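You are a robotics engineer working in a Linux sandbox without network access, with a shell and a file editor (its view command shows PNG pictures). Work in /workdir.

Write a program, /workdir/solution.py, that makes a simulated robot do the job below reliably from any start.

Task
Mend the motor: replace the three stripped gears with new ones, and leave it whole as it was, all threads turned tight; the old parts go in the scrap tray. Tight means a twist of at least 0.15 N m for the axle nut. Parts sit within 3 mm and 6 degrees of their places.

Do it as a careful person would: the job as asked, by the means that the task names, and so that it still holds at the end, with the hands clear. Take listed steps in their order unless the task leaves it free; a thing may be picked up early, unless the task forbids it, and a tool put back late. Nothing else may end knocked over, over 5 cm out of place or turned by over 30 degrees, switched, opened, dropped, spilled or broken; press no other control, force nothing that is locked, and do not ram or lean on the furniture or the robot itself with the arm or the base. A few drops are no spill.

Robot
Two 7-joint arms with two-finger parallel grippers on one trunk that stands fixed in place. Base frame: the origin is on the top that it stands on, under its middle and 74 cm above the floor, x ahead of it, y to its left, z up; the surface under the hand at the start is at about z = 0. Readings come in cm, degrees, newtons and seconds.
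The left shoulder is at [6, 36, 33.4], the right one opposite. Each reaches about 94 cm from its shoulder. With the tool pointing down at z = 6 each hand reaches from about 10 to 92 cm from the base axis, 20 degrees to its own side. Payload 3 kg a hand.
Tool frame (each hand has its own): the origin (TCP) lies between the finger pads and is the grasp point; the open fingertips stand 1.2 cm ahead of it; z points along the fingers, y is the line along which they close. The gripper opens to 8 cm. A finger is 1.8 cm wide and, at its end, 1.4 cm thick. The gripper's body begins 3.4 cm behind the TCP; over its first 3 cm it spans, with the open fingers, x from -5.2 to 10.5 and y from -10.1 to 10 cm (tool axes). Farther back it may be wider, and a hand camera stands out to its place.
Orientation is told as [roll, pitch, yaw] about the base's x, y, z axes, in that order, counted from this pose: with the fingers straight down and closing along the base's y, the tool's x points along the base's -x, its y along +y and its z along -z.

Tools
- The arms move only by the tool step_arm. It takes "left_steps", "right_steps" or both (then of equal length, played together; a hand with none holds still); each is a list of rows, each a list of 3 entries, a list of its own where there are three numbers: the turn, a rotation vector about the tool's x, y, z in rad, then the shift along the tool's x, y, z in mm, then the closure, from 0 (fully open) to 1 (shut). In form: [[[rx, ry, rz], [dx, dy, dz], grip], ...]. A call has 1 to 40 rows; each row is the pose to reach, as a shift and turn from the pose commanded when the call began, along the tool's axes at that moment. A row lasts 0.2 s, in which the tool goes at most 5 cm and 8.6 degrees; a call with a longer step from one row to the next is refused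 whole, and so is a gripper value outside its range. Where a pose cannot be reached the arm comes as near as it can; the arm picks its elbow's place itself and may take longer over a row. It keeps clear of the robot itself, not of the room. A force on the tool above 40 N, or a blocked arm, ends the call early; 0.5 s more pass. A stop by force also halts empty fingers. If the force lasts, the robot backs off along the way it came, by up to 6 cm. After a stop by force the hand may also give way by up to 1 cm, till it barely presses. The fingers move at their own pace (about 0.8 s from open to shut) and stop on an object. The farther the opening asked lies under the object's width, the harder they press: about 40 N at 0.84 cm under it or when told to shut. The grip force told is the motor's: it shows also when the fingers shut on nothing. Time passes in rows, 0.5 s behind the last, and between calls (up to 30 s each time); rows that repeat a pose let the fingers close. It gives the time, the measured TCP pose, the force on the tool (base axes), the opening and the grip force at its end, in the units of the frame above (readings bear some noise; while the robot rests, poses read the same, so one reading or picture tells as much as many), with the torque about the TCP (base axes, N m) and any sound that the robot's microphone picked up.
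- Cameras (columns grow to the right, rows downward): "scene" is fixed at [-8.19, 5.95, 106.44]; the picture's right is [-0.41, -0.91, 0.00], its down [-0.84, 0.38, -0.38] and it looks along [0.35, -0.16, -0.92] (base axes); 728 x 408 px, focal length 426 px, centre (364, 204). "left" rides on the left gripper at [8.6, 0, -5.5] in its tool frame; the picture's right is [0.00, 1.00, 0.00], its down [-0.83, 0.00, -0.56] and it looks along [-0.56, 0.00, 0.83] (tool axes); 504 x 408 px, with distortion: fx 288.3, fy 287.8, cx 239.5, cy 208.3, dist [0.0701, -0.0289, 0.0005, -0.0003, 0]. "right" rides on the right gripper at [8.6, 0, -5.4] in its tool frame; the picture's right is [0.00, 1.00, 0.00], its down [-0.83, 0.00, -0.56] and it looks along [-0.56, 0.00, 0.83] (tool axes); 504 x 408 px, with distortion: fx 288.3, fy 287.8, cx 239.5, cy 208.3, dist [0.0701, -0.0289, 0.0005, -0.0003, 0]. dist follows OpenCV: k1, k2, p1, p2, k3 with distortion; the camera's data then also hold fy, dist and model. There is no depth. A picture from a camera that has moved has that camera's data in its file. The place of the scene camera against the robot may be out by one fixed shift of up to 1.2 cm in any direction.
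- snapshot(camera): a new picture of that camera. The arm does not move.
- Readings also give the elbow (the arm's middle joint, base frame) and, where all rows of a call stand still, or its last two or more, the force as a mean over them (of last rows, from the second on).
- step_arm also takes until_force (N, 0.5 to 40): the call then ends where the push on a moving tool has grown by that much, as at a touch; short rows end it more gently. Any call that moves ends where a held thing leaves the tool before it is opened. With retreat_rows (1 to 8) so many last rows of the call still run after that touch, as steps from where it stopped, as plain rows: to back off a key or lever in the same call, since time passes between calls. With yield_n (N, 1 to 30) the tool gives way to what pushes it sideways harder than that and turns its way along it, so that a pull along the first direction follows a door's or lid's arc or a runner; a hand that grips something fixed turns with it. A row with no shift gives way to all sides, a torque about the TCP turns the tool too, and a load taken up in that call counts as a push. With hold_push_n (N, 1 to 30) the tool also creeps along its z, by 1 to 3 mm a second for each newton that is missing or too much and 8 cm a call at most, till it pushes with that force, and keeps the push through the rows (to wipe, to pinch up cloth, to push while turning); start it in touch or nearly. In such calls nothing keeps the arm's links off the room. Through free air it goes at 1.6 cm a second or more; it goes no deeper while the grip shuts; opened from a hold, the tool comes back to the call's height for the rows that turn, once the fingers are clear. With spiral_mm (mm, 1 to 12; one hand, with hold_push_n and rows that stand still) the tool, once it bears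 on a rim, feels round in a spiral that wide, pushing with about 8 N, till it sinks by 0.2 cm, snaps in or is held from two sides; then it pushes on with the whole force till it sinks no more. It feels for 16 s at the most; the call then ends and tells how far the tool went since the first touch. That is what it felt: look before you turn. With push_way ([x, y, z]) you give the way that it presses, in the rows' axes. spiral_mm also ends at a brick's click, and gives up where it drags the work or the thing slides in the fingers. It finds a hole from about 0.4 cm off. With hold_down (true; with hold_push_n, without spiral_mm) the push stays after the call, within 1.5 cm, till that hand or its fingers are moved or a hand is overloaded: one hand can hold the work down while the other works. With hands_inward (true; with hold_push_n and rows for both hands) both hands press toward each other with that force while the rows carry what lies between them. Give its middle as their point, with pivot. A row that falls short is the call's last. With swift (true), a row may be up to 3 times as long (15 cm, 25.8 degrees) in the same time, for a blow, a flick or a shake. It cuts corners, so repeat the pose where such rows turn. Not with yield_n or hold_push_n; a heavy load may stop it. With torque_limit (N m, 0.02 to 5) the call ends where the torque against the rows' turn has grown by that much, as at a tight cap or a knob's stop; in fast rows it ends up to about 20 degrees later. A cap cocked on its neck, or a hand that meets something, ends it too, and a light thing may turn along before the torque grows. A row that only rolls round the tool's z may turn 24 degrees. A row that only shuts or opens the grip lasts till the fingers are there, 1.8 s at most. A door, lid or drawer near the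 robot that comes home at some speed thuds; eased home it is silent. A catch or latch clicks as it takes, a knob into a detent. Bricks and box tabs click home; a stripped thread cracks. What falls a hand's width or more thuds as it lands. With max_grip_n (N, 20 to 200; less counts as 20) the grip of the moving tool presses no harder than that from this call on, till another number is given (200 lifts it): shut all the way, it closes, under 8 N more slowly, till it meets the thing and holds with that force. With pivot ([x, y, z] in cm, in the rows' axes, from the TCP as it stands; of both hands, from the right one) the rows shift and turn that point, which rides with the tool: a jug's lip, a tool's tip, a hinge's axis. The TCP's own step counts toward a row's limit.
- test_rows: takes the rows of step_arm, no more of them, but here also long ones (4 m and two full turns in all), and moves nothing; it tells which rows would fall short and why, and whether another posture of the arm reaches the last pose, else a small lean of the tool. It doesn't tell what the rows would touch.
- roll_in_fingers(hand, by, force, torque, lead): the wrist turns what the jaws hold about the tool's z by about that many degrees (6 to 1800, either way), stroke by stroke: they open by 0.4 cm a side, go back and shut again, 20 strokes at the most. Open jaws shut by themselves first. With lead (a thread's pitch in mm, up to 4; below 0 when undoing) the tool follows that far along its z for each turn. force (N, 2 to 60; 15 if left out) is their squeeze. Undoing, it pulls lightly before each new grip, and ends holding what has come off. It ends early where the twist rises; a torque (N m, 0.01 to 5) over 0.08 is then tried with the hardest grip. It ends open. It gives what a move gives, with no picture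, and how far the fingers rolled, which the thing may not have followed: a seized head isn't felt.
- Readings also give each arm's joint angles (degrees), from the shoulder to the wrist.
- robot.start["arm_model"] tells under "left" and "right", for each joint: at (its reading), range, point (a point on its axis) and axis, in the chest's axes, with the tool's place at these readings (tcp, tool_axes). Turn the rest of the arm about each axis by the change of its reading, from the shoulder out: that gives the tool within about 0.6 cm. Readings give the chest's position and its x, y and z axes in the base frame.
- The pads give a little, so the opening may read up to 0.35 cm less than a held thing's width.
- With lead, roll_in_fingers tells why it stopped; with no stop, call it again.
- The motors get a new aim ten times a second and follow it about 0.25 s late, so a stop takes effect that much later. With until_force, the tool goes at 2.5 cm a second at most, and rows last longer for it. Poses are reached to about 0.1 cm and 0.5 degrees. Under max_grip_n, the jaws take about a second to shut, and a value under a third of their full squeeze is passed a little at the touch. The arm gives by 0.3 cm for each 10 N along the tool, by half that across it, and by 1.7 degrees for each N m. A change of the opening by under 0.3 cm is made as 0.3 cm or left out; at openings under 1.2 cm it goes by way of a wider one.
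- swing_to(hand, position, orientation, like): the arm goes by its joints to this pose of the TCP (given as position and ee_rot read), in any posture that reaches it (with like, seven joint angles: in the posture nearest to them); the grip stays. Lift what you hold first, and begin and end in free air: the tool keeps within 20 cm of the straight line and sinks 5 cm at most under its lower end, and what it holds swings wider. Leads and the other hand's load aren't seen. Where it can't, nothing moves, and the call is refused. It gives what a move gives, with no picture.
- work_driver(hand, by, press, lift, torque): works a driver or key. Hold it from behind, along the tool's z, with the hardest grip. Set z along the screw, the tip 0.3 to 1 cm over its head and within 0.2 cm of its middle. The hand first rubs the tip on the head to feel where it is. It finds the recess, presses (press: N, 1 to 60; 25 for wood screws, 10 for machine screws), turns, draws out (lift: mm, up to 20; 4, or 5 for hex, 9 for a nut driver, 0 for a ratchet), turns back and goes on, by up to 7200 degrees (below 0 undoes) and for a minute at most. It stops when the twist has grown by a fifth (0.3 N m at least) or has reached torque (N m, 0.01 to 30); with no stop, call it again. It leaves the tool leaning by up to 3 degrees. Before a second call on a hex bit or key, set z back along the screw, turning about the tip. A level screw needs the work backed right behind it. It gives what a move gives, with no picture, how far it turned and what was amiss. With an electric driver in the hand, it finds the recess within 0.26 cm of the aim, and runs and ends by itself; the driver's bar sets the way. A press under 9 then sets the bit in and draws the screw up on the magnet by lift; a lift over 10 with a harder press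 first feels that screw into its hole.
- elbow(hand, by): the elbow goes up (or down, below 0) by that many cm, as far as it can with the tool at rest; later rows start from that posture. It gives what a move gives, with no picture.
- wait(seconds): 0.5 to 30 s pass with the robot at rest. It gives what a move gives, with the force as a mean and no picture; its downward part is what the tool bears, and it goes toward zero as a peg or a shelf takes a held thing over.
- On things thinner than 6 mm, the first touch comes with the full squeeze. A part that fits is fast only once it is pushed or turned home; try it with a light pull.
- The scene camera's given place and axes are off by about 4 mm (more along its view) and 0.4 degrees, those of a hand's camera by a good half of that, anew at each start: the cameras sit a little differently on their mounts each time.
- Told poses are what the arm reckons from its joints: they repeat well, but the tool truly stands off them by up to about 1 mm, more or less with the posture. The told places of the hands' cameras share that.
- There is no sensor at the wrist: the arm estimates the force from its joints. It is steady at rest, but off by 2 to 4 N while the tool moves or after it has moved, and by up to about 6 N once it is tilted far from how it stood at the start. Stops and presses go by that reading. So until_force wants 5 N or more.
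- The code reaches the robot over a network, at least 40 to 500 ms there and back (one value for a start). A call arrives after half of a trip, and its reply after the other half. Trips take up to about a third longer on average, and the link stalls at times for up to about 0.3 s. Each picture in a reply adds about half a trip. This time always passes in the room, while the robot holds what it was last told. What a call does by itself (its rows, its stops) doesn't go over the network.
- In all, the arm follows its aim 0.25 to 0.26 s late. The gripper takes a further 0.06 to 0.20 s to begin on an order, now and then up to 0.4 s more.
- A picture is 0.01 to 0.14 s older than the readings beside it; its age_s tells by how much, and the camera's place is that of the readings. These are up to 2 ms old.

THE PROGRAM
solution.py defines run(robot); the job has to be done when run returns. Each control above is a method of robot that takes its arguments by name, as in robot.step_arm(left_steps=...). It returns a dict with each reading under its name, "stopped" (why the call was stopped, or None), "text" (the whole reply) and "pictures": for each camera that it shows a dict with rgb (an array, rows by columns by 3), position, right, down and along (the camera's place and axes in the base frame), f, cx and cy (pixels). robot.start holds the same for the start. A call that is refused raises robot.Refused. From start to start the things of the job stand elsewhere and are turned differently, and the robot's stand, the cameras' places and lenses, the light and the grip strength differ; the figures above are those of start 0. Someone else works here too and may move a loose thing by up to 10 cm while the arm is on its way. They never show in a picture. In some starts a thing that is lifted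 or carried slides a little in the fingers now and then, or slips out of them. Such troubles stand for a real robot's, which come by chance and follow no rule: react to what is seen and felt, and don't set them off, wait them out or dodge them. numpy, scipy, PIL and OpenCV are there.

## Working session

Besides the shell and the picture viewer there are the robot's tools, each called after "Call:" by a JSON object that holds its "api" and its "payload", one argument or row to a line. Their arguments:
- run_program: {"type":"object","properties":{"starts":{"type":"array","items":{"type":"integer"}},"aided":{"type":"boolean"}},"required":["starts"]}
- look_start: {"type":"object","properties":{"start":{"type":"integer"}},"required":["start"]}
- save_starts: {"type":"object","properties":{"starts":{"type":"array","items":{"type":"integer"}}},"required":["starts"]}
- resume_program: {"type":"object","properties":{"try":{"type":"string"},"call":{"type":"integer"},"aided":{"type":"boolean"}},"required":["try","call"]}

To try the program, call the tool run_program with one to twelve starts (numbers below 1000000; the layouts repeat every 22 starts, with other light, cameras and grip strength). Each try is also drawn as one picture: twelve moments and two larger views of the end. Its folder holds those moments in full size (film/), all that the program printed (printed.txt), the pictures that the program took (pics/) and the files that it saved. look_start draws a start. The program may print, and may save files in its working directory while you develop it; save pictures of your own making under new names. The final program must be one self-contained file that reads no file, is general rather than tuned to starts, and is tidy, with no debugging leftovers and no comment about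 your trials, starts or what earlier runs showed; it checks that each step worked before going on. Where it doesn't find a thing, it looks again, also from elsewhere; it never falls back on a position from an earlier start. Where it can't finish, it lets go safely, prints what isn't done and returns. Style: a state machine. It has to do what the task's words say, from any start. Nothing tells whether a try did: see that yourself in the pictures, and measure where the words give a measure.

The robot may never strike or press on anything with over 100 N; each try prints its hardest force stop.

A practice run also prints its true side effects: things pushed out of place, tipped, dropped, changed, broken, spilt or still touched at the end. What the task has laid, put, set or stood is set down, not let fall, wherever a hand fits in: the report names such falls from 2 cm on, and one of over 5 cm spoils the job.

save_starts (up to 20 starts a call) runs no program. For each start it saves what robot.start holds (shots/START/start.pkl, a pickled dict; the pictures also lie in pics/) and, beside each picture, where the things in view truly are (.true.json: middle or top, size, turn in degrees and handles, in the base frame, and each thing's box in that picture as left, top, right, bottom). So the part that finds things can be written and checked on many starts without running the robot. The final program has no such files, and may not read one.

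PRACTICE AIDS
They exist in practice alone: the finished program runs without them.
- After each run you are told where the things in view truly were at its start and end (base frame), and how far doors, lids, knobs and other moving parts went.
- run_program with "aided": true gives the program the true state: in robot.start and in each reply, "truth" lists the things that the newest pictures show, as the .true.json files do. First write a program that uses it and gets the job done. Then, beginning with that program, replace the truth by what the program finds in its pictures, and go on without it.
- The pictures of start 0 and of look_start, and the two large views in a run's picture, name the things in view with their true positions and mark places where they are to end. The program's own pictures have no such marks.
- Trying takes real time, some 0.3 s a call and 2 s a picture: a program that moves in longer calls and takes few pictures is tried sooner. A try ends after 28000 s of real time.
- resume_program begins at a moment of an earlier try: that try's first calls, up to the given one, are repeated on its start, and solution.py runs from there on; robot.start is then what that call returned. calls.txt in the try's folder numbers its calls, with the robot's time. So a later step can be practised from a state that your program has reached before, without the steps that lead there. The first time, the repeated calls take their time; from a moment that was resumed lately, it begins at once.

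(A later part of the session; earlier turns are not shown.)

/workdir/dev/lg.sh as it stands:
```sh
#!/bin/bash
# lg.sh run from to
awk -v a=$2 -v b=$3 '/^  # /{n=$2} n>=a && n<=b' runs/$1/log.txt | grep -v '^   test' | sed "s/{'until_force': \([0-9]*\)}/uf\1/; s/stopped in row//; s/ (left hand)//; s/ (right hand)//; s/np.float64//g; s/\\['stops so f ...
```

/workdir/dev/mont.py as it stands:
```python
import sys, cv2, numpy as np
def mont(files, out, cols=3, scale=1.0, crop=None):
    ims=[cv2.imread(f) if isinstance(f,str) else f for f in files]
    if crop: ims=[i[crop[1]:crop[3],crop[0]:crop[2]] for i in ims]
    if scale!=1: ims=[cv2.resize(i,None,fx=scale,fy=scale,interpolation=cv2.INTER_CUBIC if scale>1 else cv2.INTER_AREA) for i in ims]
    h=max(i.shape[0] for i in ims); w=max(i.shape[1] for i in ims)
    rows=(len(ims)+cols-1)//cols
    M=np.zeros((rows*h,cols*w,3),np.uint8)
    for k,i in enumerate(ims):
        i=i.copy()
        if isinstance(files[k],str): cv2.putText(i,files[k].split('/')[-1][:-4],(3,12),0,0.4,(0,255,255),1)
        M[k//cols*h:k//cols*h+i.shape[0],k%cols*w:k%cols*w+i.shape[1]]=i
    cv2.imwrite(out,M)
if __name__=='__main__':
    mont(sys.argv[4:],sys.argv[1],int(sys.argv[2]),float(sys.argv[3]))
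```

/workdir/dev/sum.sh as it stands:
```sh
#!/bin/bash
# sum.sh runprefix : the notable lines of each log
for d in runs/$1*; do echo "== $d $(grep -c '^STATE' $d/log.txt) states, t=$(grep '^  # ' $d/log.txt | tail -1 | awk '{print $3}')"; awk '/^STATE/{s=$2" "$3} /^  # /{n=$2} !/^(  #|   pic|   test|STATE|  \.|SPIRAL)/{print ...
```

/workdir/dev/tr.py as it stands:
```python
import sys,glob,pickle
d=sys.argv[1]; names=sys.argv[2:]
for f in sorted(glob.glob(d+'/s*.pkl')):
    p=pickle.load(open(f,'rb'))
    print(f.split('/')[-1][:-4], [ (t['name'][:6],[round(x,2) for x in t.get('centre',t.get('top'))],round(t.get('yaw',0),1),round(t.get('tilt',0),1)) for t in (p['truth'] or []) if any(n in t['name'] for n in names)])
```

Call:
{"api": "run_program", "payload": {
  "starts": [240,241,242,243,244,245,246,247,248,249,250,251],
  "aided": true
}}

```text
start 240: the program ran to its end; ended at 980 s after 371 calls; force stops 1, the hardest at 42 N; side effects: none; picture: runs/036_start240/film.png
truly, at the start (base frame, cm): planet gear middle [22.3, -13.9, 2.9], turned -98.0 degrees; planet gear middle [21.3, -21.3, 2.9], turned -67.0 degrees; planet gear middle [20.3, -28.7, 2.9], turned -36.0 degrees; hub shell middle [15.0, 2.0, 9.0], turned -90.0 degrees; axle nut middle [15.0, 2.0, 14.9], turned -90.0 degrees; mot scrap top [24.0, 25.9, 0.4], turned -94.0 degrees; hub motor leaflet middle [42.8, 4.1, 13.3], turned -90.0 degrees
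truly, at the end (base frame, cm): hub shell middle [15.0, 2.0, 9.0], turned -90.0 degrees; axle nut middle [15.0, 2.0, 14.9], turned 71.0 degrees; stripped gear middle [25.3, 23.0, 1.0], turned 0.0 degrees; stripped gear middle [24.3, 27.8, 1.0], turned -76.0 degrees; stripped gear middle [19.8, 21.0, 1.0], turned 10.0 degrees; mot scrap top [24.0, 25.9, 0.4], turned -94.0 degrees; scrap tray middle [24.0, 25.9, 1.5], turned -94.0 degrees; hub motor leaflet middle [42.8, 4.1, 13.3], turned -90.0 degrees; hub motor core middle [15.0, 2.0, 8.0], turned -90.0 degrees; yellow t-shirt middle [33.1, 54.1, 3.5], its own corners (two of the hem, then the upper outer ends) [[27.1, 51.7, 0.1], [32.2, 56.4, 0.1], [43.9, 53.1, 0.1], [35.5, 50.3, 0.1]], the middle of its top edge [34.7, 51.9, 7.6], 17% lying open; gear board middle [21.3, -21.3, 1.5], turned -98.0 degrees
SPIRAL new gear [ 0.04  0.03 -0.12  0.2   0.29 -0.03]
The motor is mended.

start 241: the program ran to its end; ended at 931 s after 357 calls; force stops 0; side effects: none; picture: runs/036_start241/film.png
truly, at the start (base frame, cm): planet gear middle [23.9, -21.7, 2.9], turned -76.0 degrees; planet gear middle [25.6, -28.9, 2.9], turned -45.0 degrees; planet gear middle [27.4, -36.2, 2.9], turned -14.0 degrees; hub shell middle [15.0, -8.0, 9.0], turned -90.0 degrees; axle spacer middle [15.0, -8.0, 13.6], turned -90.0 degrees; axle nut middle [15.0, -8.0, 14.9], turned -90.0 degrees; hub motor leaflet middle [43.9, -4.6, 13.3], turned -89.0 degrees; yellow lead middle [38.2, -57.6, 0.3]; white lead middle [45.9, -56.0, 0.3]; green lead middle [30.3, -57.5, 0.3]; gear board middle [25.6, -28.9, 1.5], turned -76.0 degrees
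truly, at the end (base frame, cm): hub shell middle [15.0, -8.0, 9.0], turned -90.0 degrees; axle spacer middle [15.0, -8.0, 13.6], turned -60.0 degrees; axle nut middle [15.0, -8.0, 14.9], turned -171.0 degrees; stripped gear middle [26.1, 11.7, 1.0], turned 1.0 degrees; stripped gear middle [23.6, 16.0, 1.0], turned -75.0 degrees; stripped gear middle [25.2, 6.9, 1.0], turned -79.0 degrees; mot scrap top [24.0, 13.7, 0.4], turned -80.0 degrees; scrap tray middle [24.0, 13.7, 1.5], turned -80.0 degrees; hub motor leaflet middle [43.9, -4.6, 13.3], turned -89.0 degrees; hub motor core middle [15.0, -8.0, 8.0], turned -90.0 degrees
SPIRAL new gear [-0.05  0.   -0.13 -0.1  -0.   -0.34]
The motor is mended.

start 242: the program ran to its end; ended at 888 s after 357 calls; force stops 0; side effects: none; picture: runs/036_start242/film.png
truly, at the start (base frame, cm): planet gear middle [25.6, -20.7, 2.9], turned -96.0 degrees; planet gear middle [24.8, -28.2, 2.9], turned -65.0 degrees; planet gear middle [24.0, -35.6, 2.9], turned -34.0 degrees; hub shell middle [15.0, -8.0, 9.0], turned -90.0 degrees; axle nut middle [15.0, -8.0, 14.9], turned -90.0 degrees; mot scrap top [23.6, 16.8, 0.4], turned -75.0 degrees; hub motor leaflet middle [44.0, -8.0, 13.3], turned -90.0 degrees; yellow lead middle [38.2, -57.6, 0.3]; green lead middle [30.3, -57.5, 0.3]; white lead middle [45.9, -56.0, 0.3]; blue lead middle [22.6, -57.6, 0.3]; yellow plug middle [36.1, -67.1, 0.6], turned 0.0 degrees; green plug middle [32.3, -67.1, 0.6], turned 0.0 degrees; yellow plug middle [40.1, -67.1, 0.6], turned 0.0 degrees; white plug middle [43.9, -65.6, 0.6], turned 0.0 degrees; green plug middle [28.3, -67.1, 0.6], turned 0.0 degrees
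truly, at the end (base frame, cm): hub shell middle [15.0, -8.0, 9.0], turned -90.0 degrees; axle nut middle [15.0, -8.0, 14.9], turned -48.0 degrees; stripped gear middle [25.4, 10.1, 1.0], turned -75.0 degrees; stripped gear middle [23.4, 16.9, 1.0], turned -45.0 degrees; stripped gear middle [21.6, 23.9, 1.0], turned -64.0 degrees; mot scrap top [23.6, 16.8, 0.4], turned -75.0 degrees; scrap tray middle [23.6, 16.8, 1.5], turned -75.0 degrees; hub motor core middle [15.0, -8.0, 8.0], turned -90.0 degrees; hub motor leaflet middle [44.0, -8.0, 13.3], turned -90.0 degrees; yellow t-shirt middle [33.1, 44.1, 3.5], its own corners (two of the hem, then the upper outer ends) [[27.1, 41.7, 0.1], [32.2, 46.4, 0.1], [43.9, 43.1, 0.1], [35.5, 40.3, 0.1]], the middle of its top edge [34.7, 41.9, 7.6], 17% lying open; gear board middle [24.8, -28.2, 1.5], turned -96.0 degrees
SPIRAL new gear [ 0.   -0.02 -0.1   0.29 -0.2   0.07]
The motor is mended.

start 243: the program ran to its end; ended at 1754 s after 788 calls; force stops 1, the hardest at 40 N; side effects: none; picture: runs/036_start243/film.png
truly, at the start (base frame, cm): planet gear middle [27.3, -22.9, 2.9], turned -106.0 degrees; planet gear middle [25.2, -30.1, 2.9], turned -75.0 degrees; planet gear middle [23.1, -37.3, 2.9], turned -44.0 degrees; hub shell middle [15.0, -8.0, 9.0], turned -90.0 degrees; axle spacer middle [15.0, -8.0, 13.6], turned -90.0 degrees; axle nut middle [15.0, -8.0, 14.9], turned -90.0 degrees; mot scrap top [21.4, 12.5, 0.4], turned -94.0 degrees; hub motor leaflet middle [44.4, -8.1, 13.3], turned -88.0 degrees; yellow lead middle [38.2, -57.6, 0.3]; white lead middle [45.9, -56.0, 0.3]; green lead middle [30.3, -57.5, 0.3]; white plug middle [43.9, -65.6, 0.6], turned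 0.0 degrees; yellow plug middle [40.1, -67.1, 0.6], turned 0.0 degrees; yellow plug middle [36.1, -67.1, 0.6], turned 0.0 degrees; white plug middle [47.9, -65.6, 0.6], turned 0.0 degrees; green plug middle [32.3, -67.1, 0.6], turned 0.0 degrees
truly, at the end (base frame, cm): hub shell middle [15.0, -8.0, 9.0], turned -90.0 degrees; axle spacer middle [15.0, -8.0, 13.6], turned -126.0 degrees; axle nut middle [15.0, -8.0, 14.9], turned -50.0 degrees; stripped gear middle [22.9, 9.7, 1.0], turned -15.0 degrees; stripped gear middle [20.9, 5.3, 1.0], turned -89.0 degrees; stripped gear middle [21.5, 14.6, 1.0], turned -65.0 degrees; mot scrap top [21.3, 12.5, 0.4], turned -94.0 degrees; scrap tray middle [21.3, 12.5, 1.5], turned -94.0 degrees; hub motor core middle [15.0, -8.0, 8.0], turned -90.0 degrees; hub motor leaflet middle [44.4, -8.1, 13.3], turned -88.0 degrees
FOUND [ 22.96   9.67   0.39   0.     0.   -94.68]
The motor is mended.

start 244: the program ran to its end; ended at 591 s after 294 calls; force stops 0; side effects: none; picture: runs/036_start244/film.png
truly, at the start (base frame, cm): planet gear middle [23.8, -20.5, 2.9], turned -95.0 degrees; planet gear middle [23.2, -28.0, 2.9], turned -64.0 degrees; planet gear middle [22.5, -35.5, 2.9], turned -33.0 degrees; hub shell middle [15.0, -8.0, 9.0], turned -90.0 degrees; axle nut middle [15.0, -8.0, 14.9], turned -90.0 degrees; mot scrap top [22.0, 15.1, 0.4], turned -82.0 degrees; hub motor leaflet middle [44.2, -6.6, 13.3], turned -94.0 degrees; yellow lead middle [38.2, -57.6, 0.3]; green lead middle [30.3, -57.5, 0.3]; white lead middle [45.9, -56.0, 0.3]; gear board middle [23.2, -28.0, 1.5], turned -95.0 degrees; blue lead middle [22.6, -57.6, 0.3]; yellow plug middle [36.1, -67.1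, 0.6], turned 0.0 degrees; green plug middle [32.3, -67.1, 0.6], turned 0.0 degrees; white plug middle [43.9, -65.6, 0.6], turned 0.0 degrees; yellow plug middle [40.1, -67.1, 0.6], turned 0.0 degrees
truly, at the end (base frame, cm): planet gear middle [23.8, -20.5, 2.9], turned -95.0 degrees; planet gear middle [23.2, -28.0, 2.9], turned -64.0 degrees; planet gear middle [22.5, -35.5, 2.9], turned -33.0 degrees; retaining plate middle [55.6, 43.2, 0.7], turned -20.0 degrees; hub shell middle [48.1, 30.0, 4.0], turned 22.0 degrees; axle nut middle [38.0, 23.9, 0.6], turned -36.0 degrees; stripped gear middle [23.0, 10.6, 1.0], turned -89.0 degrees; stripped gear middle [22.0, 17.8, 1.0], turned -90.0 degrees; stripped gear middle [59.9, 52.0, 0.6], turned -92.0 degrees; mot scrap top [22.0, 15.1, 0.4], turned -82.0 degrees; yellow t-shirt middle [33.1, 44.1, 3.5], its own corners (two of the hem, then the upper outer ends) [[27.1, 41.7, 0.1], [32.2, 46.4, 0.1], [43.9, 43.1, 0.1], [35.5, 40.3, 0.1]], the middle of its top edge [34.7, 41.9, 7.6], 17% lying open
TRAY MOVED [ 21.74  16.85  -0.01   0.01   0.   -81.85]
Not done: scrap stripped gear, fit new gear, fit new gear, fit new gear, fit retaining plate, fit hub shell, fit spacer, fit axle nut

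start 245: the program ran to its end; ended at 943 s after 371 calls; force stops 0; side effects: none; picture: runs/036_start245/film.png
truly, at the start (base frame, cm): planet gear middle [21.3, -15.4, 2.9], turned -92.0 degrees; planet gear middle [21.0, -22.9, 2.9], turned -61.0 degrees; planet gear middle [20.8, -30.3, 2.9], turned -30.0 degrees; hub shell middle [15.0, 2.0, 9.0], turned -90.0 degrees; axle spacer middle [15.0, 2.0, 13.6], turned -90.0 degrees; axle nut middle [15.0, 2.0, 14.9], turned -90.0 degrees; hub motor leaflet middle [44.1, 2.6, 13.3], turned -75.0 degrees; white lead middle [45.9, -46.0, 0.3]
truly, at the end (base frame, cm): hub shell middle [15.0, 2.0, 9.0], turned -90.0 degrees; axle spacer middle [15.0, 2.0, 13.6], turned -97.0 degrees; axle nut middle [15.0, 2.0, 14.9], turned 71.0 degrees; stripped gear middle [19.3, 22.7, 1.0], turned -90.0 degrees; stripped gear middle [23.1, 31.0, 1.0], turned -15.0 degrees; stripped gear middle [19.1, 23.3, 2.2], turned -65.0 degrees; mot scrap top [19.9, 27.4, 0.4], turned -97.0 degrees; scrap tray middle [19.9, 27.4, 1.5], turned -97.0 degrees; hub motor core middle [15.0, 2.0, 8.0], turned -90.0 degrees; hub motor leaflet middle [44.1, 2.6, 13.3], turned -75.0 degrees
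CAUGHT retaining plate [ 0.04  0.01  0.45  0.    0.2  -0.02]
The motor is mended.

start 246: the program ran to its end; ended at 964 s after 363 calls; force stops 0; side effects: none; picture: runs/036_start246/film.png
truly, at the start (base frame, cm): planet gear middle [23.6, -14.4, 2.9], turned -95.0 degrees; planet gear middle [22.9, -21.8, 2.9], turned -64.0 degrees; planet gear middle [22.2, -29.3, 2.9], turned -33.0 degrees; hub shell middle [15.0, 2.0, 9.0], turned -90.0 degrees; axle nut middle [15.0, 2.0, 14.9], turned -90.0 degrees; mot scrap top [24.6, 22.5, 0.4], turned -101.0 degrees; white lead middle [45.9, -46.0, 0.3]
truly, at the end (base frame, cm): hub shell middle [15.0, 2.0, 9.0], turned -90.0 degrees; axle nut middle [15.0, 2.0, 14.9], turned 72.0 degrees; stripped gear middle [27.8, 21.5, 1.0], turned -14.0 degrees; stripped gear middle [22.3, 20.2, 1.0], turned -15.0 degrees; stripped gear middle [23.3, 15.6, 1.0], turned -80.0 degrees; mot scrap top [24.6, 22.5, 0.4], turned -101.0 degrees; hub motor core middle [15.0, 2.0, 8.0], turned -90.0 degrees; scrap tray middle [24.6, 22.5, 1.5], turned -101.0 degrees; hub motor leaflet middle [44.0, 2.0, 13.3], turned -90.0 degrees; gear board middle [22.9, -21.8, 1.5], turned -96.0 degrees
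SPIRAL spacer [-0.02 -0.03 -0.12 -0.1   0.1  -0.2 ]
The motor is mended.

start 247: the program ran to its end; ended at 1042 s after 377 calls; force stops 0; side effects: none; picture: runs/036_start247/film.png
truly, at the start (base frame, cm): planet gear middle [27.3, -24.5, 2.9], turned -103.0 degrees; planet gear middle [25.7, -31.8, 2.9], turned -72.0 degrees; planet gear middle [24.0, -39.1, 2.9], turned -41.0 degrees; hub shell middle [15.0, -8.0, 9.0], turned -90.0 degrees; axle spacer middle [15.0, -8.0, 13.6], turned -90.0 degrees; axle nut middle [15.0, -8.0, 14.9], turned -90.0 degrees; hub motor leaflet middle [45.1, -6.3, 13.3], turned -85.0 degrees; white lead middle [45.9, -56.0, 0.3]; yellow lead middle [38.2, -57.6, 0.3]; green lead middle [30.3, -57.5, 0.3]; white plug middle [43.9, -65.6, 0.6], turned 0.0 degrees; white plug middle [47.9, -65.6, 0.6], turned 0.0 degrees; yellow plug middle [40.1, -67.1, 0.6], turned 0.0 degrees; yellow plug middle [36.1, -67.1, 0.6], turned 0.0 degrees; gear board middle [25.7, -31.8, 1.5], turned -103.0 degrees; green plug middle [32.3, -67.1, 0.6], turned 0.0 degrees
truly, at the end (base frame, cm): hub shell middle [15.0, -8.0, 9.0], turned -90.0 degrees; axle spacer middle [15.0, -8.0, 13.6], turned -62.0 degrees; axle nut middle [15.0, -8.0, 14.9], turned -48.0 degrees; stripped gear middle [23.5, 9.7, 1.0], turned -89.0 degrees; stripped gear middle [23.3, 16.8, 1.0], turned -60.0 degrees; stripped gear middle [23.3, 24.2, 1.0], turned -79.0 degrees; mot scrap top [23.1, 17.2, 0.4], turned -88.0 degrees; scrap tray middle [23.1, 17.2, 1.5], turned -88.0 degrees; hub motor core middle [15.0, -8.0, 8.0], turned -90.0 degrees; hub motor leaflet middle [45.1, -6.3, 13.3], turned -85.0 degrees
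FOUND [ 58.65  48.54   0.     0.     0.   121.12]
The motor is mended.

start 248: the program ran to its end; ended at 888 s after 350 calls; force stops 0; side effects: none; picture: runs/036_start248/film.png
truly, at the start (base frame, cm): planet gear middle [24.9, -26.1, 2.9], turned -82.0 degrees; planet gear middle [26.0, -33.6, 2.9], turned -51.0 degrees; planet gear middle [27.0, -41.0, 2.9], turned -20.0 degrees; hub shell middle [15.0, -8.0, 9.0], turned -90.0 degrees; axle nut middle [15.0, -8.0, 14.9], turned -90.0 degrees; mot scrap top [20.5, 17.9, 0.4], turned -106.0 degrees; hub motor leaflet middle [44.4, -8.2, 13.3], turned -90.0 degrees; gear board middle [26.0, -33.6, 1.5], turned -82.0 degrees; green lead middle [30.3, -57.5, 0.3]; yellow lead middle [38.2, -57.6, 0.3]; blue lead middle [22.6, -57.6, 0.3]; white lead middle [45.9, -56.0, 0.3]
truly, at the end (base frame, cm): hub shell middle [15.0, -8.0, 9.0], turned -90.0 degrees; axle nut middle [15.0, -8.0, 14.9], turned -108.0 degrees; stripped gear middle [21.2, 15.0, 1.0], turned -30.0 degrees; stripped gear middle [18.4, 11.0, 1.0], turned -105.0 degrees; stripped gear middle [20.8, 20.2, 1.0], turned -50.0 degrees; mot scrap top [20.5, 17.9, 0.4], turned -106.0 degrees; scrap tray middle [20.5, 17.9, 1.5], turned -106.0 degrees; hub motor core middle [15.0, -8.0, 8.0], turned -90.0 degrees; hub motor leaflet middle [44.4, -8.2, 13.3], turned -90.0 degrees; yellow t-shirt middle [33.1, 44.1, 3.5], its own corners (two of the hem, then the upper outer ends) [[27.1, 41.7, 0.1], [32.2, 46.4, 0.1], [43.9, 43.1, 0.1], [35.5, 40.3, 0.1]], the middle of its top edge [34.7, 41.9, 7.6], 17% lying open
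SPIRAL new gear [ 0.05  0.06 -0.17  0.19 -0.3   0.19]
The motor is mended.

start 249: the program ran to its end; ended at 1010 s after 354 calls; force stops 0; side effects: none; picture: runs/036_start249/film.png
truly, at the start (base frame, cm): planet gear middle [27.0, -22.8, 2.9], turned -100.0 degrees; planet gear middle [25.7, -30.2, 2.9], turned -69.0 degrees; planet gear middle [24.4, -37.6, 2.9], turned -38.0 degrees; hub shell middle [15.0, -8.0, 9.0], turned -90.0 degrees; axle nut middle [15.0, -8.0, 14.9], turned -90.0 degrees; mot scrap top [18.2, 17.6, 0.4], turned -115.0 degrees; hub motor leaflet middle [43.8, -6.0, 13.3], turned -91.0 degrees; yellow lead middle [38.2, -57.6, 0.3]; white lead middle [45.9, -56.0, 0.3]; green lead middle [30.3, -57.5, 0.3]; white plug middle [43.9, -65.6, 0.6], turned 0.0 degrees; yellow plug middle [40.1, -67.1, 0.6], turned 0.0 degrees; yellow plug middle [36.1, -67.1, 0.6], turned 0.0 degrees; white plug middle [47.9, -65.6, 0.6], turned 0.0 degrees; green plug middle [32.3, -67.1, 0.6], turned 0.0 degrees; blue lead middle [22.6, -57.6, 0.3]
truly, at the end (base frame, cm): hub shell middle [15.0, -8.0, 9.0], turned -90.0 degrees; axle nut middle [15.0, -8.0, 14.9], turned -107.0 degrees; stripped gear middle [20.3, 13.9, 1.0], turned -29.0 degrees; stripped gear middle [15.7, 16.4, 1.0], turned -45.0 degrees; stripped gear middle [15.5, 11.4, 1.0], turned -110.0 degrees; mot scrap top [18.2, 17.6, 0.4], turned -115.0 degrees; scrap tray middle [18.2, 17.6, 1.5], turned -115.0 degrees; hub motor core middle [15.0, -8.0, 8.0], turned -90.0 degrees; hub motor leaflet middle [43.8, -6.0, 13.3], turned -91.0 degrees; yellow t-shirt middle [33.1, 44.1, 3.5], its own corners (two of the hem, then the upper outer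 ends) [[27.1, 41.7, 0.1], [32.2, 46.4, 0.1], [43.9, 43.1, 0.1], [35.5, 40.3, 0.1]], the middle of its top edge [34.7, 41.9, 7.6], 17% lying open
SPIRAL new gear [ 0.01  0.06 -0.12  0.09  0.01  0.09]
The motor is mended.

start 250: the program ran to its end; ended at 926 s after 374 calls; force stops 0; side effects: none; picture: runs/036_start250/film.png
truly, at the start (base frame, cm): planet gear middle [22.4, -14.7, 2.9], turned -88.0 degrees; planet gear middle [22.7, -22.2, 2.9], turned -57.0 degrees; planet gear middle [23.0, -29.7, 2.9], turned -26.0 degrees; hub shell middle [15.0, 2.0, 9.0], turned -90.0 degrees; axle nut middle [15.0, 2.0, 14.9], turned -90.0 degrees; mot scrap top [24.4, 27.1, 0.4], turned -101.0 degrees; hub motor leaflet middle [45.4, 4.9, 13.3], turned -91.0 degrees; white lead middle [45.9, -46.0, 0.3]
truly, at the end (base frame, cm): hub shell middle [15.0, 2.0, 9.0], turned -90.0 degrees; axle nut middle [15.0, 2.0, 14.9], turned 72.0 degrees; stripped gear middle [25.3, 23.9, 1.0], turned -15.0 degrees; stripped gear middle [23.0, 19.7, 1.0], turned -90.0 degrees; stripped gear middle [28.0, 30.4, 1.0], turned -6.0 degrees; mot scrap top [24.4, 27.1, 0.4], turned -101.0 degrees; scrap tray middle [24.4, 27.1, 1.5], turned -101.0 degrees; hub motor core middle [15.0, 2.0, 8.0], turned -90.0 degrees; hub motor leaflet middle [45.4, 4.9, 13.3], turned -91.0 degrees; yellow t-shirt middle [33.1, 54.1, 3.5], its own corners (two of the hem, then the upper outer ends) [[27.1, 51.7, 0.1], [32.2, 56.4, 0.1], [43.9, 53.1, 0.1], [35.6, 50.2, 0.1]], the middle of its top edge [34.7, 51.9, 7.6], 17% lying open
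SPIRAL axle nut [ 0.05  0.   -0.08  0.   -0.19 -0.  ]
The motor is mended.

start 251: the program ran to its end; ended at 1034 s after 438 calls; force stops 0; side effects: none; picture: runs/036_start251/film.png
truly, at the start (base frame, cm): planet gear middle [22.9, -20.7, 2.9], turned -93.0 degrees; planet gear middle [22.5, -28.2, 2.9], turned -62.0 degrees; planet gear middle [22.1, -35.7, 2.9], turned -31.0 degrees; hub shell middle [15.0, -8.0, 9.0], turned -90.0 degrees; axle nut middle [15.0, -8.0, 14.9], turned -90.0 degrees; mot scrap top [22.4, 16.1, 0.4], turned -98.0 degrees; hub motor leaflet middle [43.0, -7.0, 13.3], turned -88.0 degrees; green lead middle [30.3, -57.5, 0.3]; yellow lead middle [38.2, -57.6, 0.3]; blue lead middle [22.6, -57.6, 0.3]; white lead middle [45.9, -56.0, 0.3]; green plug middle [32.3, -67.1, 0.6], turned 0.0 degrees; yellow plug middle [36.1, -67.1, 0.6], turned 0.0 degrees; green plug middle [28.3, -67.1, 0.6], turned 0.0 degrees; gear board middle [22.5, -28.2, 1.5], turned -93.0 degrees; yellow plug middle [40.1, -67.1, 0.6], turned 0.0 degrees
truly, at the end (base frame, cm): hub shell middle [15.0, -8.0, 9.0], turned -90.0 degrees; axle nut middle [15.0, -8.0, 14.9], turned -50.0 degrees; stripped gear middle [23.8, 13.0, 1.0], turned 1.0 degrees; stripped gear middle [21.5, 8.7, 1.0], turned -105.0 degrees; stripped gear middle [20.9, 18.1, 1.0], turned -19.0 degrees; mot scrap top [22.4, 16.1, 0.4], turned -98.0 degrees; scrap tray middle [22.4, 16.1, 1.5], turned -98.0 degrees; hub motor core middle [15.0, -8.0, 8.0], turned -90.0 degrees; hub motor leaflet middle [43.0, -7.0, 13.3], turned -88.0 degrees; gear board middle [22.5, -28.3, 1.5], turned -93.0 degrees; yellow t-shirt middle [33.1, 44.1, 3.5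], its own corners (two of the hem, then the upper outer ends) [[27.1, 41.7, 0.1], [32.2, 46.4, 0.1], [43.9, 43.1, 0.1], [35.5, 40.3, 0.1]], the middle of its top edge [34.7, 41.9, 7.6], 17% lying open
SPIRAL axle nut [ 0.01 -0.08 -0.04  0.    0.31  0.2 ]
The motor is mended.
```

```bash
cd /workdir; dev/sum.sh 036 150; python dev/tr.py runs/036_start244 scrap | tail -22 | cut -c1-120
```

```text
== runs/036_start240 119 states, t=979.8
  [371 finish ] The motor is mended.
  [371 finish ] real seconds 994
== runs/036_start241 113 states, t=930.5
  [357 finish ] The motor is mended.
  [357 finish ] real seconds 956
== runs/036_start242 113 states, t=888.3
  [357 finish ] The motor is mended.
  [357 finish ] real seconds 915
== runs/036_start243 138 states, t=1754.0
  [130 carry stripped] TUMBLED IN HAND 0.17297604692094457 [ 11.83  -6.68  16.88  44.26  -1.07 -46.03]
  [130 carry stripped] carry: the part is not seen in the fingers
  [134 carry stripped] TUMBLED IN HAND 0.17268196593158405 [ 11.8   -6.75  17.11  43.99  -1.66 -46.15]
  [134 carry stripped] carry: the part is not seen in the fingers
  [138 carry stripped] TUMBLED IN HAND 0.17810447700887275 [ 11.73  -6.62  17.13  44.51   1.51 -48.54]
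  [138 carry stripped] carry: the part is not seen in the fingers
  [232 fit new] fit: the part has left the fingers
  [245 search new] FOUND [ 25.4  -29.67   2.72  29.17  -0.9  160.47]
  [385 fit spacer] CAUGHT spacer [-0.06  0.01  0.99  0.   -0.11 -0.1 ]
  [417 finish ] RECHECK [23.02  9.71  0.4  -0.   -0.   -1.37]
  [773 search stripped] search: stripped gear not found
  [786 search stripped] FOUND [ 22.96   9.67   0.39   0.     0.   -94.68]
  [788 finish ] The motor is mended.
  [788 finish ] real seconds 1762
== runs/036_start244 79 states, t=590.7
  [82 lift hub] lift: the part has left the fingers
  [89 search hub] FOUND in motor [15.03 -7.98  5.01 -0.04  0.01 10.17]
  [188 lift stripped] lift: the part has left the fingers
  [217 search stripped] FOUND [18.78 -6.72  8.31  0.    0.   14.95]
  [233 scrap stripped] TRAY MOVED [ 21.74  16.89  -0.     0.     0.01 -81.88]
  [237 scrap stripped] TRAY MOVED [ 22.    14.8   -0.     0.     0.01 -81.92]
  [241 scrap stripped] TRAY MOVED [ 21.74  16.88  -0.     0.     0.01 -81.87]
  [245 scrap stripped] TRAY MOVED [ 22.01  14.77  -0.     0.01   0.01 -81.87]
  [249 scrap stripped] TRAY MOVED [ 21.73  16.87  -0.     0.01   0.01 -81.87]
  [253 scrap stripped] TRAY MOVED [ 22.03  14.81  -0.     0.01   0.01 -81.85]
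  [257 scrap stripped] TRAY MOVED [ 21.73  16.87  -0.     0.01   0.01 -81.83]
  [261 scrap stripped] TRAY MOVED [ 22.01  14.78  -0.     0.01   0.   -81.92]
  [265 scrap stripped] TRAY MOVED [ 21.7   16.86  -0.     0.01   0.01 -81.86]
  [269 scrap stripped] TRAY MOVED [ 22.01  14.76  -0.01   0.01  -0.   -81.87]
  [273 scrap stripped] TRAY MOVED [ 21.71  16.84  -0.01   0.01   0.   -81.87]
  [277 scrap stripped] TRAY MOVED [ 22.05  14.62  -0.01   0.01   0.   -81.94]
  [281 scrap stripped] TRAY MOVED [ 21.74  16.85  -0.01   0.01   0.   -81.85]
  [294 withdraw stripped] Not done: scrap stripped gear, fit new gear, fit new gear, fit new gear, fit retaining plate, fit hub shell, fit spacer, fit
  [294 withdraw stripped] real seconds 613
== runs/036_start245 119 states, t=942.5
  [289 fit retaining] CAUGHT retaining plate [ 0.04  0.01  0.45  0.    0.2  -0.02]
  [371 finish ] The motor is mended.
  [371 finish ] real seconds 973
== runs/036_start246 119 states, t=963.9
  [132 carry stripped] TUMBLED IN HAND 0.19358027313915346 [ 11.86   3.97  16.86  62.91   5.14 -43.42]
  [132 carry stripped] carry: the part is not seen in the fingers
  [136 carry stripped] TUMBLED IN HAND 0.176237444107516 [ 11.85   3.87  17.14  62.05   6.1  -44.37]
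  [136 carry stripped] carry: the part is not seen in the fingers
  [136 carry stripped] TUMBLED IN HAND 0.1897024192704531 [ 11.79   3.85  17.02  62.39  -6.84 -38.15]
  [136 carry stripped] carry: the part is not seen in the fingers
  [363 finish ] The motor is mended.
  [363 finish ] real seconds 996
== runs/036_start247 117 states, t=1041.9
  [259 grasp retaining] grasp: the part has left the fingers
  [274 search retaining] FOUND [ 58.65  48.54   0.     0.     0.   121.12]
  [377 finish ] The motor is mended.
  [377 finish ] real seconds 1016
== runs/036_start248 113 states, t=887.6
  [350 finish ] The motor is mended.
  [350 finish ] real seconds 969
== runs/036_start249 113 states, t=1010.0
  [354 finish ] The motor is mended.
  [354 finish ] real seconds 1012
== runs/036_start250 118 states, t=926.0
  [256 lift retaining] lift: the part has left the fingers
  [271 search retaining] FOUND [  53.99   57.81    0.      0.      0.   -121.13]
  [374 finish ] The motor is mended.
  [374 finish ] real seconds 996
== runs/036_start251 121 states, t=1033.8
  [265 search new] FOUND [ 22.54 -28.21   2.34   0.     0.     4.43]
  [438 finish ] The motor is mended.
  [438 finish ] real seconds 1079
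s030_search_stripped [('mot sc', [22.0, 15.1, 0.4], -82.0, 0), ('scrap ', [22.0, 15.1, 1.5], -82.0, 0)]
s031_search_stripped [('mot sc', [22.0, 15.1, 0.4], -82.0, 0), ('scrap ', [22.0, 15.1, 1.5], -82.0, 0)]
s032_search_stripped [('mot sc', [22.0, 15.1, 0.4], -82.0, 0), ('scrap ', [22.0, 15.1, 1.5], -82.0, 0)]
s033_search_stripped [('mot sc', [22.0, 15.1, 0.4], -82.0, 0), ('scrap ', [22.0, 15.1, 1.5], -82.0, 0)]
s034_search_stripped [('mot sc', [22.0, 15.1, 0.4], -82.0, 0), ('scrap ', [22.0, 15.1, 1.5], -82.0, 0)]
s035_reach_for_loose_part_stripped [('mot sc', [22.0, 15.1, 0.4], -82.0, 0), ('scrap ', [22.0, 15.1, 1.5], -82.0, 0)]
s036_carry_stripped [('mot sc', [22.0, 15.1, 0.4], -82.0, 0), ('scrap ', [22.0, 15.1, 1.5], -82.0, 0)]
s037_scrap_stripped [('mot sc', [22.0, 15.1, 0.4], -82.0, 0), ('scrap ', [22.0, 15.1, 1.5], -82.0, 0)]
s038_scrap_stripped [('mot sc', [22.0, 15.1, 0.4], -82.0, 0), ('scrap ', [22.0, 15.1, 1.5], -82.0, 0)]
s039_scrap_stripped [('mot sc', [22.0, 15.1, 0.4], -82.0, 0), ('scrap ', [22.0, 15.1, 1.5], -82.0, 0)]
s040_scrap_stripped [('mot sc', [22.0, 15.1, 0.4], -82.0, 0), ('scrap ', [22.0, 15.1, 1.5], -82.0, 0)]
s041_scrap_stripped [('mot sc', [22.0, 15.1, 0.4], -82.0, 0), ('scrap ', [22.0, 15.1, 1.5], -82.0, 0)]
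s042_scrap_stripped [('mot sc', [22.0, 15.1, 0.4], -82.0, 0), ('scrap ', [22.0, 15.1, 1.5], -82.0, 0)]
s043_scrap_stripped [('mot sc', [22.0, 15.1, 0.4], -82.0, 0), ('scrap ', [22.0, 15.1, 1.5], -82.0, 0)]
s044_scrap_stripped [('mot sc', [22.0, 15.1, 0.4], -82.0, 0), ('scrap ', [22.0, 15.1, 1.5], -82.0, 0)]
s045_scrap_stripped [('mot sc', [22.0, 15.1, 0.4], -82.0, 0), ('scrap ', [22.0, 15.1, 1.5], -82.0, 0)]
s046_scrap_stripped [('mot sc', [22.0, 15.1, 0.4], -82.0, 0), ('scrap ', [22.0, 15.1, 1.5], -82.0, 0)]
s047_scrap_stripped [('mot sc', [22.0, 15.1, 0.4], -82.0, 0), ('scrap ', [22.0, 15.1, 1.5], -82.0, 0)]
s048_scrap_stripped [('mot sc', [22.0, 15.1, 0.4], -82.0, 0), ('scrap ', [22.0, 15.1, 1.5], -82.0, 0)]
s049_scrap_stripped [('mot sc', [22.0, 15.1, 0.4], -82.0, 0), ('scrap ', [22.0, 15.1, 1.5], -82.0, 0)]
s050_set_aside_stripped [('mot sc', [22.0, 15.1, 0.4], -82.0, 0)]
s051_set_aside_stripped [('mot sc', [22.0, 15.1, 0.4], -82.0, 0)]
```

```bash
cd /workdir && grep -n 'STOP' runs/036_start240/log.txt | grep -v touch | cut -c1-260; echo; grep -n 'STOP' runs/036_start243/log.txt | grep -v touch | cut -c1-260; dev/lg.sh 036_start243 122 150 170; python dev/tr.py runs/036_start243 stripp | sed -n 19,32p | cut -c1-200
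```

```text
37:  # 39 233.5 r285 roll_in_fingers {'by': -1080, 'force': 30, 'lead': -1.75} [15.02,1.98,17.31] [0.7,-0.3,60.3] [1.0,-1.1,-2.3] 1.86 [25.1,-26.2,56.7,161.8,35.8,39.8,110.0] STOP it has come off its thread and is still held ['fingers rolled: -360.0', 'strokes
469:  # 363 969.9 r987 roll_in_fingers {'by': 1080, 'force': 30, 'lead': 1.75, 'torque': 0.3} [15.02,2.01,15.81] [-0.5,-0.2,-78.6] [-0.1,-0.1,-1.1] 2.94 [49.8,-15.4,28.7,164.4,15.9,29.9,-14.8] STOP the twist at the wrist rose to the torque asked for ['fingers 

36:  # 38 243.5 r295 roll_in_fingers {'by': -1080, 'force': 30, 'lead': -1.75} [15.02,-8.01,17.48] [0.9,-1.1,9.1] [-1.4,0.6,-0.7] 1.85 [39.6,-1.2,39.1,146.1,-0.6,35.6,88.3] STOP it has come off its thread and is still held ['fingers rolled: -540.0', 'strokes: 
239:  # 193 517.6 r533   [21.56,14.48,1.81] [0.1,12.0,-75.0] [-1.5,0.8,1.6] 5.41 [11.4,16.6,30.5,164.9,-54.9,18.4,21.3] STOP stopped in row 1 (left hand): the force on the tool passed its limit at 40 N (the readings are from after the stop) 
293:  # 232 574.8 r583   [25.19,-30.1,16.75] [0.0,0.2,-135.1] [-0.7,0.4,0.6] 0.0 [59.7,36.0,16.9,93.2,-12.6,52.8,-53.9] STOP stopped in row 4 (left hand): the held thing left the tool 
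533:  # 411 1063.4 r1088 roll_in_fingers {'by': 1080, 'force': 30, 'lead': 1.75, 'torque': 0.3} [14.99,-8.01,15.96] [-0.2,0.7,-79.6] [-0.7,0.6,-0.5] 2.95 [41.0,1.5,37.2,146.6,-1.3,32.9,-0.3] STOP the twist at the wrist rose to the torque asked for ['fingers ro
  # 123 398.5 r419   [31.74,19.83,19.06] [0.4,20.3,-57.0] [-1.2,-1.3,-0.4] 5.43 [23.8,-18.5,12.8,159.0,-4.4,57.9,-18.9]  
  # 124 403.1 r421   [11.78,-8.08,19.43] [0.4,-0.1,179.9] [0.1,-0.6,-0.3] 5.43 [62.3,-4.9,20.4,147.3,3.1,37.0,-99.8]  
STATE grasp stripped gear
  # 125 405.1 r422   [11.59,-8.04,11.88] [0.0,0.2,179.9] [-0.2,0.0,1.4] 5.43 [61.8,7.1,20.0,148.2,-6.2,25.3,-92.7]  
  # 126 407.5 r423  uf7 [11.73,-7.94,9.74] [-0.1,-0.2,179.6] [-2.3,0.6,0.5] 5.43 [61.9,10.8,19.1,148.0,-8.8,22.1,-91.6]  
  # 128 409.5 r425   [11.73,-7.95,9.75] [0.0,-0.2,179.6] [-1.3,0.8,0.4] 4.22 [61.9,10.8,19.1,148.0,-8.8,22.1,-91.6]  
STATE lift stripped gear
  # 129 411.3 r427   [11.78,-7.96,12.21] [0.0,-0.2,179.6] [-1.5,0.4,-1.0] 4.22 [60.7,6.4,21.0,148.3,-4.9,25.8,-94.4]  
  # 130 413.1 r428   [11.71,-7.92,18.88] [-0.1,-0.2,179.6] [-2.0,-0.7,0.1] 4.22 [60.3,-4.3,22.5,147.4,3.1,36.7,-100.1]  
STATE carry stripped gear
   pic s020_carry_stripped (call 131)
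TUMBLED IN HAND 0.17297604692094457 [ 11.83  -6.68  16.88  44.26  -1.07 -46.03]
carry: the part is not seen in the fingers
STATE recover stripped gear
   pic s021_recover_stripped (call 132)
  # 134 416.9 r434   [11.65,-7.99,19.11] [0.0,-0.2,179.6] [-2.3,0.4,0.2] 4.22 [60.3,-4.6,22.6,147.3,3.2,37.1,-100.1]  
STATE carry stripped gear
   pic s022_carry_stripped (call 135)
TUMBLED IN HAND 0.17268196593158405 [ 11.8   -6.75  17.11  43.99  -1.66 -46.15]
carry: the part is not seen in the fingers
STATE recover stripped gear
   pic s023_recover_stripped (call 136)
  # 138 420.9 r440   [11.65,-7.99,19.11] [0.0,-0.2,179.6] [-2.2,0.4,0.2] 4.22 [60.3,-4.6,22.6,147.3,3.2,37.1,-100.1]  
STATE carry stripped gear
   pic s024_carry_stripped (call 139)
TUMBLED IN HAND 0.17810447700887275 [ 11.73  -6.62  17.13  44.51   1.51 -48.54]
carry: the part is not seen in the fingers
STATE recover stripped gear
   pic s025_recover_stripped (call 140)
  # 142 425.0 r447   [11.64,-7.99,19.2] [0.0,-0.2,179.6] [-1.7,0.5,0.9] 4.22 [60.4,-4.8,22.6,147.2,3.3,37.2,-100.2]  
  # 143 427.8 r450   [11.65,-7.94,41.97] [-0.1,-0.2,179.6] [-0.5,1.7,-0.8] 4.22 [60.8,-22.3,18.8,127.6,7.5,73.8,-104.2]  
  # 144 430.2 r452 swing_to  [40.43,11.99,46.0] [0.1,0.0,-75.1] [-2.4,0.9,0.3] 4.22 [34.1,-25.4,0.7,125.7,0.2,79.6,-40.4]  
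STATE carry stripped gear
   pic s026_carry_stripped (call 145)
  . HELD [ 0.08  0.05 -1.45  0.    0.2   0.12] [ 0.43 -0.02 -1.45  0.    0.2  -0.01]
STATE scrap stripped gear
  # 147 437.9 r461   [22.49,9.73,18.83] [-0.2,-0.2,-15.2] [-0.4,1.2,0.3] 4.22 [30.6,-31.9,33.9,169.9,27.0,40.4,24.0]  
  # 148 439.1 r462   [22.55,9.8,13.86] [-0.2,-0.2,-14.7] [-0.9,0.4,0.2] 4.22 [28.2,-19.9,37.6,171.5,27.2,26.9,24.8]  
   pic s027_scrap_stripped (call 149)
  # 150 442.3 r466   [22.49,9.9,5.2] [0.3,0.1,-15.0] [-1.0,0.3,0.0] 4.22 [19.8,8.7,26.6,167.7,-41.1,6.3,72.1]  
s018_set_aside_retaining []
s019_set_aside_retaining []
s020_carry_stripped [('stripp', [11.6, -7.9, 18.0], -180.0, 0), ('stripp', [16.7, -10.9, 8.9], -60.0, 0), ('stripp', [16.7, -5.1, 8.9], 60.0, 0)]
s021_recover_stripped [('stripp', [11.6, -7.9, 18.0], -180.0, 0), ('stripp', [16.7, -10.9, 8.9], -60.0, 0), ('stripp', [16.7, -5.1, 8.9], 60.0, 0)]
s022_carry_stripped [('stripp', [11.5, -8.0, 18.3], -180.0, 0), ('stripp', [16.7, -10.9, 8.9], -60.0, 0), ('stripp', [16.7, -5.1, 8.9], 60.0, 0)]
s023_recover_stripped [('stripp', [11.5, -8.0, 18.3], -180.0, 0), ('stripp', [16.7, -10.9, 8.9], -60.0, 0), ('stripp', [16.7, -5.1, 8.9], 60.0, 0)]
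s024_carry_stripped [('stripp', [11.5, -8.0, 18.3], -180.0, 0), ('stripp', [16.7, -10.9, 8.9], -60.0, 0), ('stripp', [16.7, -5.1, 8.9], 60.0, 0)]
s025_recover_stripped [('stripp', [11.5, -8.0, 18.3], -180.0, 0), ('stripp', [16.7, -10.9, 8.9], -60.0, 0), ('stripp', [16.7, -5.1, 8.9], 60.0, 0)]
s026_carry_stripped [('stripp', [40.6, 11.6, 45.1], -75.0, 2), ('stripp', [16.7, -10.9, 8.9], -60.0, 0), ('stripp', [16.7, -5.1, 8.9], 60.0, 0)]
s027_scrap_stripped [('stripp', [22.9, 9.7, 12.9], -15.0, 1)]
s028_scrap_stripped [('stripp', [23.0, 9.7, 1.0], -15.0, 0)]
s029_carry_stripped [('stripp', [16.7, -10.9, 18.0], -60.0, 0), ('stripp', [16.7, -5.1, 8.9], 60.0, 0)]
s030_scrap_stripped [('stripp', [23.0, 9.7, 1.0], -15.0, 0), ('stripp', [21.0, 5.3, 12.9], -89.0, 0), ('stripp', [16.7, -5.1, 8.9], 60.0, 0)]
s031_scrap_stripped [('stripp', [23.0, 9.7, 1.0], -15.0, 0), ('stripp', [21.0, 5.3, 1.0], -89.0, 0)]
```

```bash
cd /workdir && ls runs/036_start243/*stripped*.png | head -8; ls runs/036_start246/*stripped*.png | head -6; python dev/mont.py v/a.png 3 1 $(ls runs/036_start243/*stripped*.png | head -1) $(ls runs/036_start246/*stripped*.png | head -1) runs/036_start244/s037*.png runs/036_start244/s038*.png runs/036_start244/s039*.png $(ls runs/036_start243/*finish*.png | head -1)
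```

```text
runs/036_start243/s020_carry_stripped.png
runs/036_start243/s021_recover_stripped.png
runs/036_start243/s022_carry_stripped.png
runs/036_start243/s023_recover_stripped.png
runs/036_start243/s024_carry_stripped.png
runs/036_start243/s025_recover_stripped.png
runs/036_start243/s026_carry_stripped.png
runs/036_start243/s027_scrap_stripped.png
runs/036_start246/s020_carry_stripped.png
runs/036_start246/s021_recover_stripped.png
runs/036_start246/s022_carry_stripped.png
runs/036_start246/s023_recover_stripped.png
runs/036_start246/s024_carry_stripped.png
runs/036_start246/s025_recover_stripped.png
```

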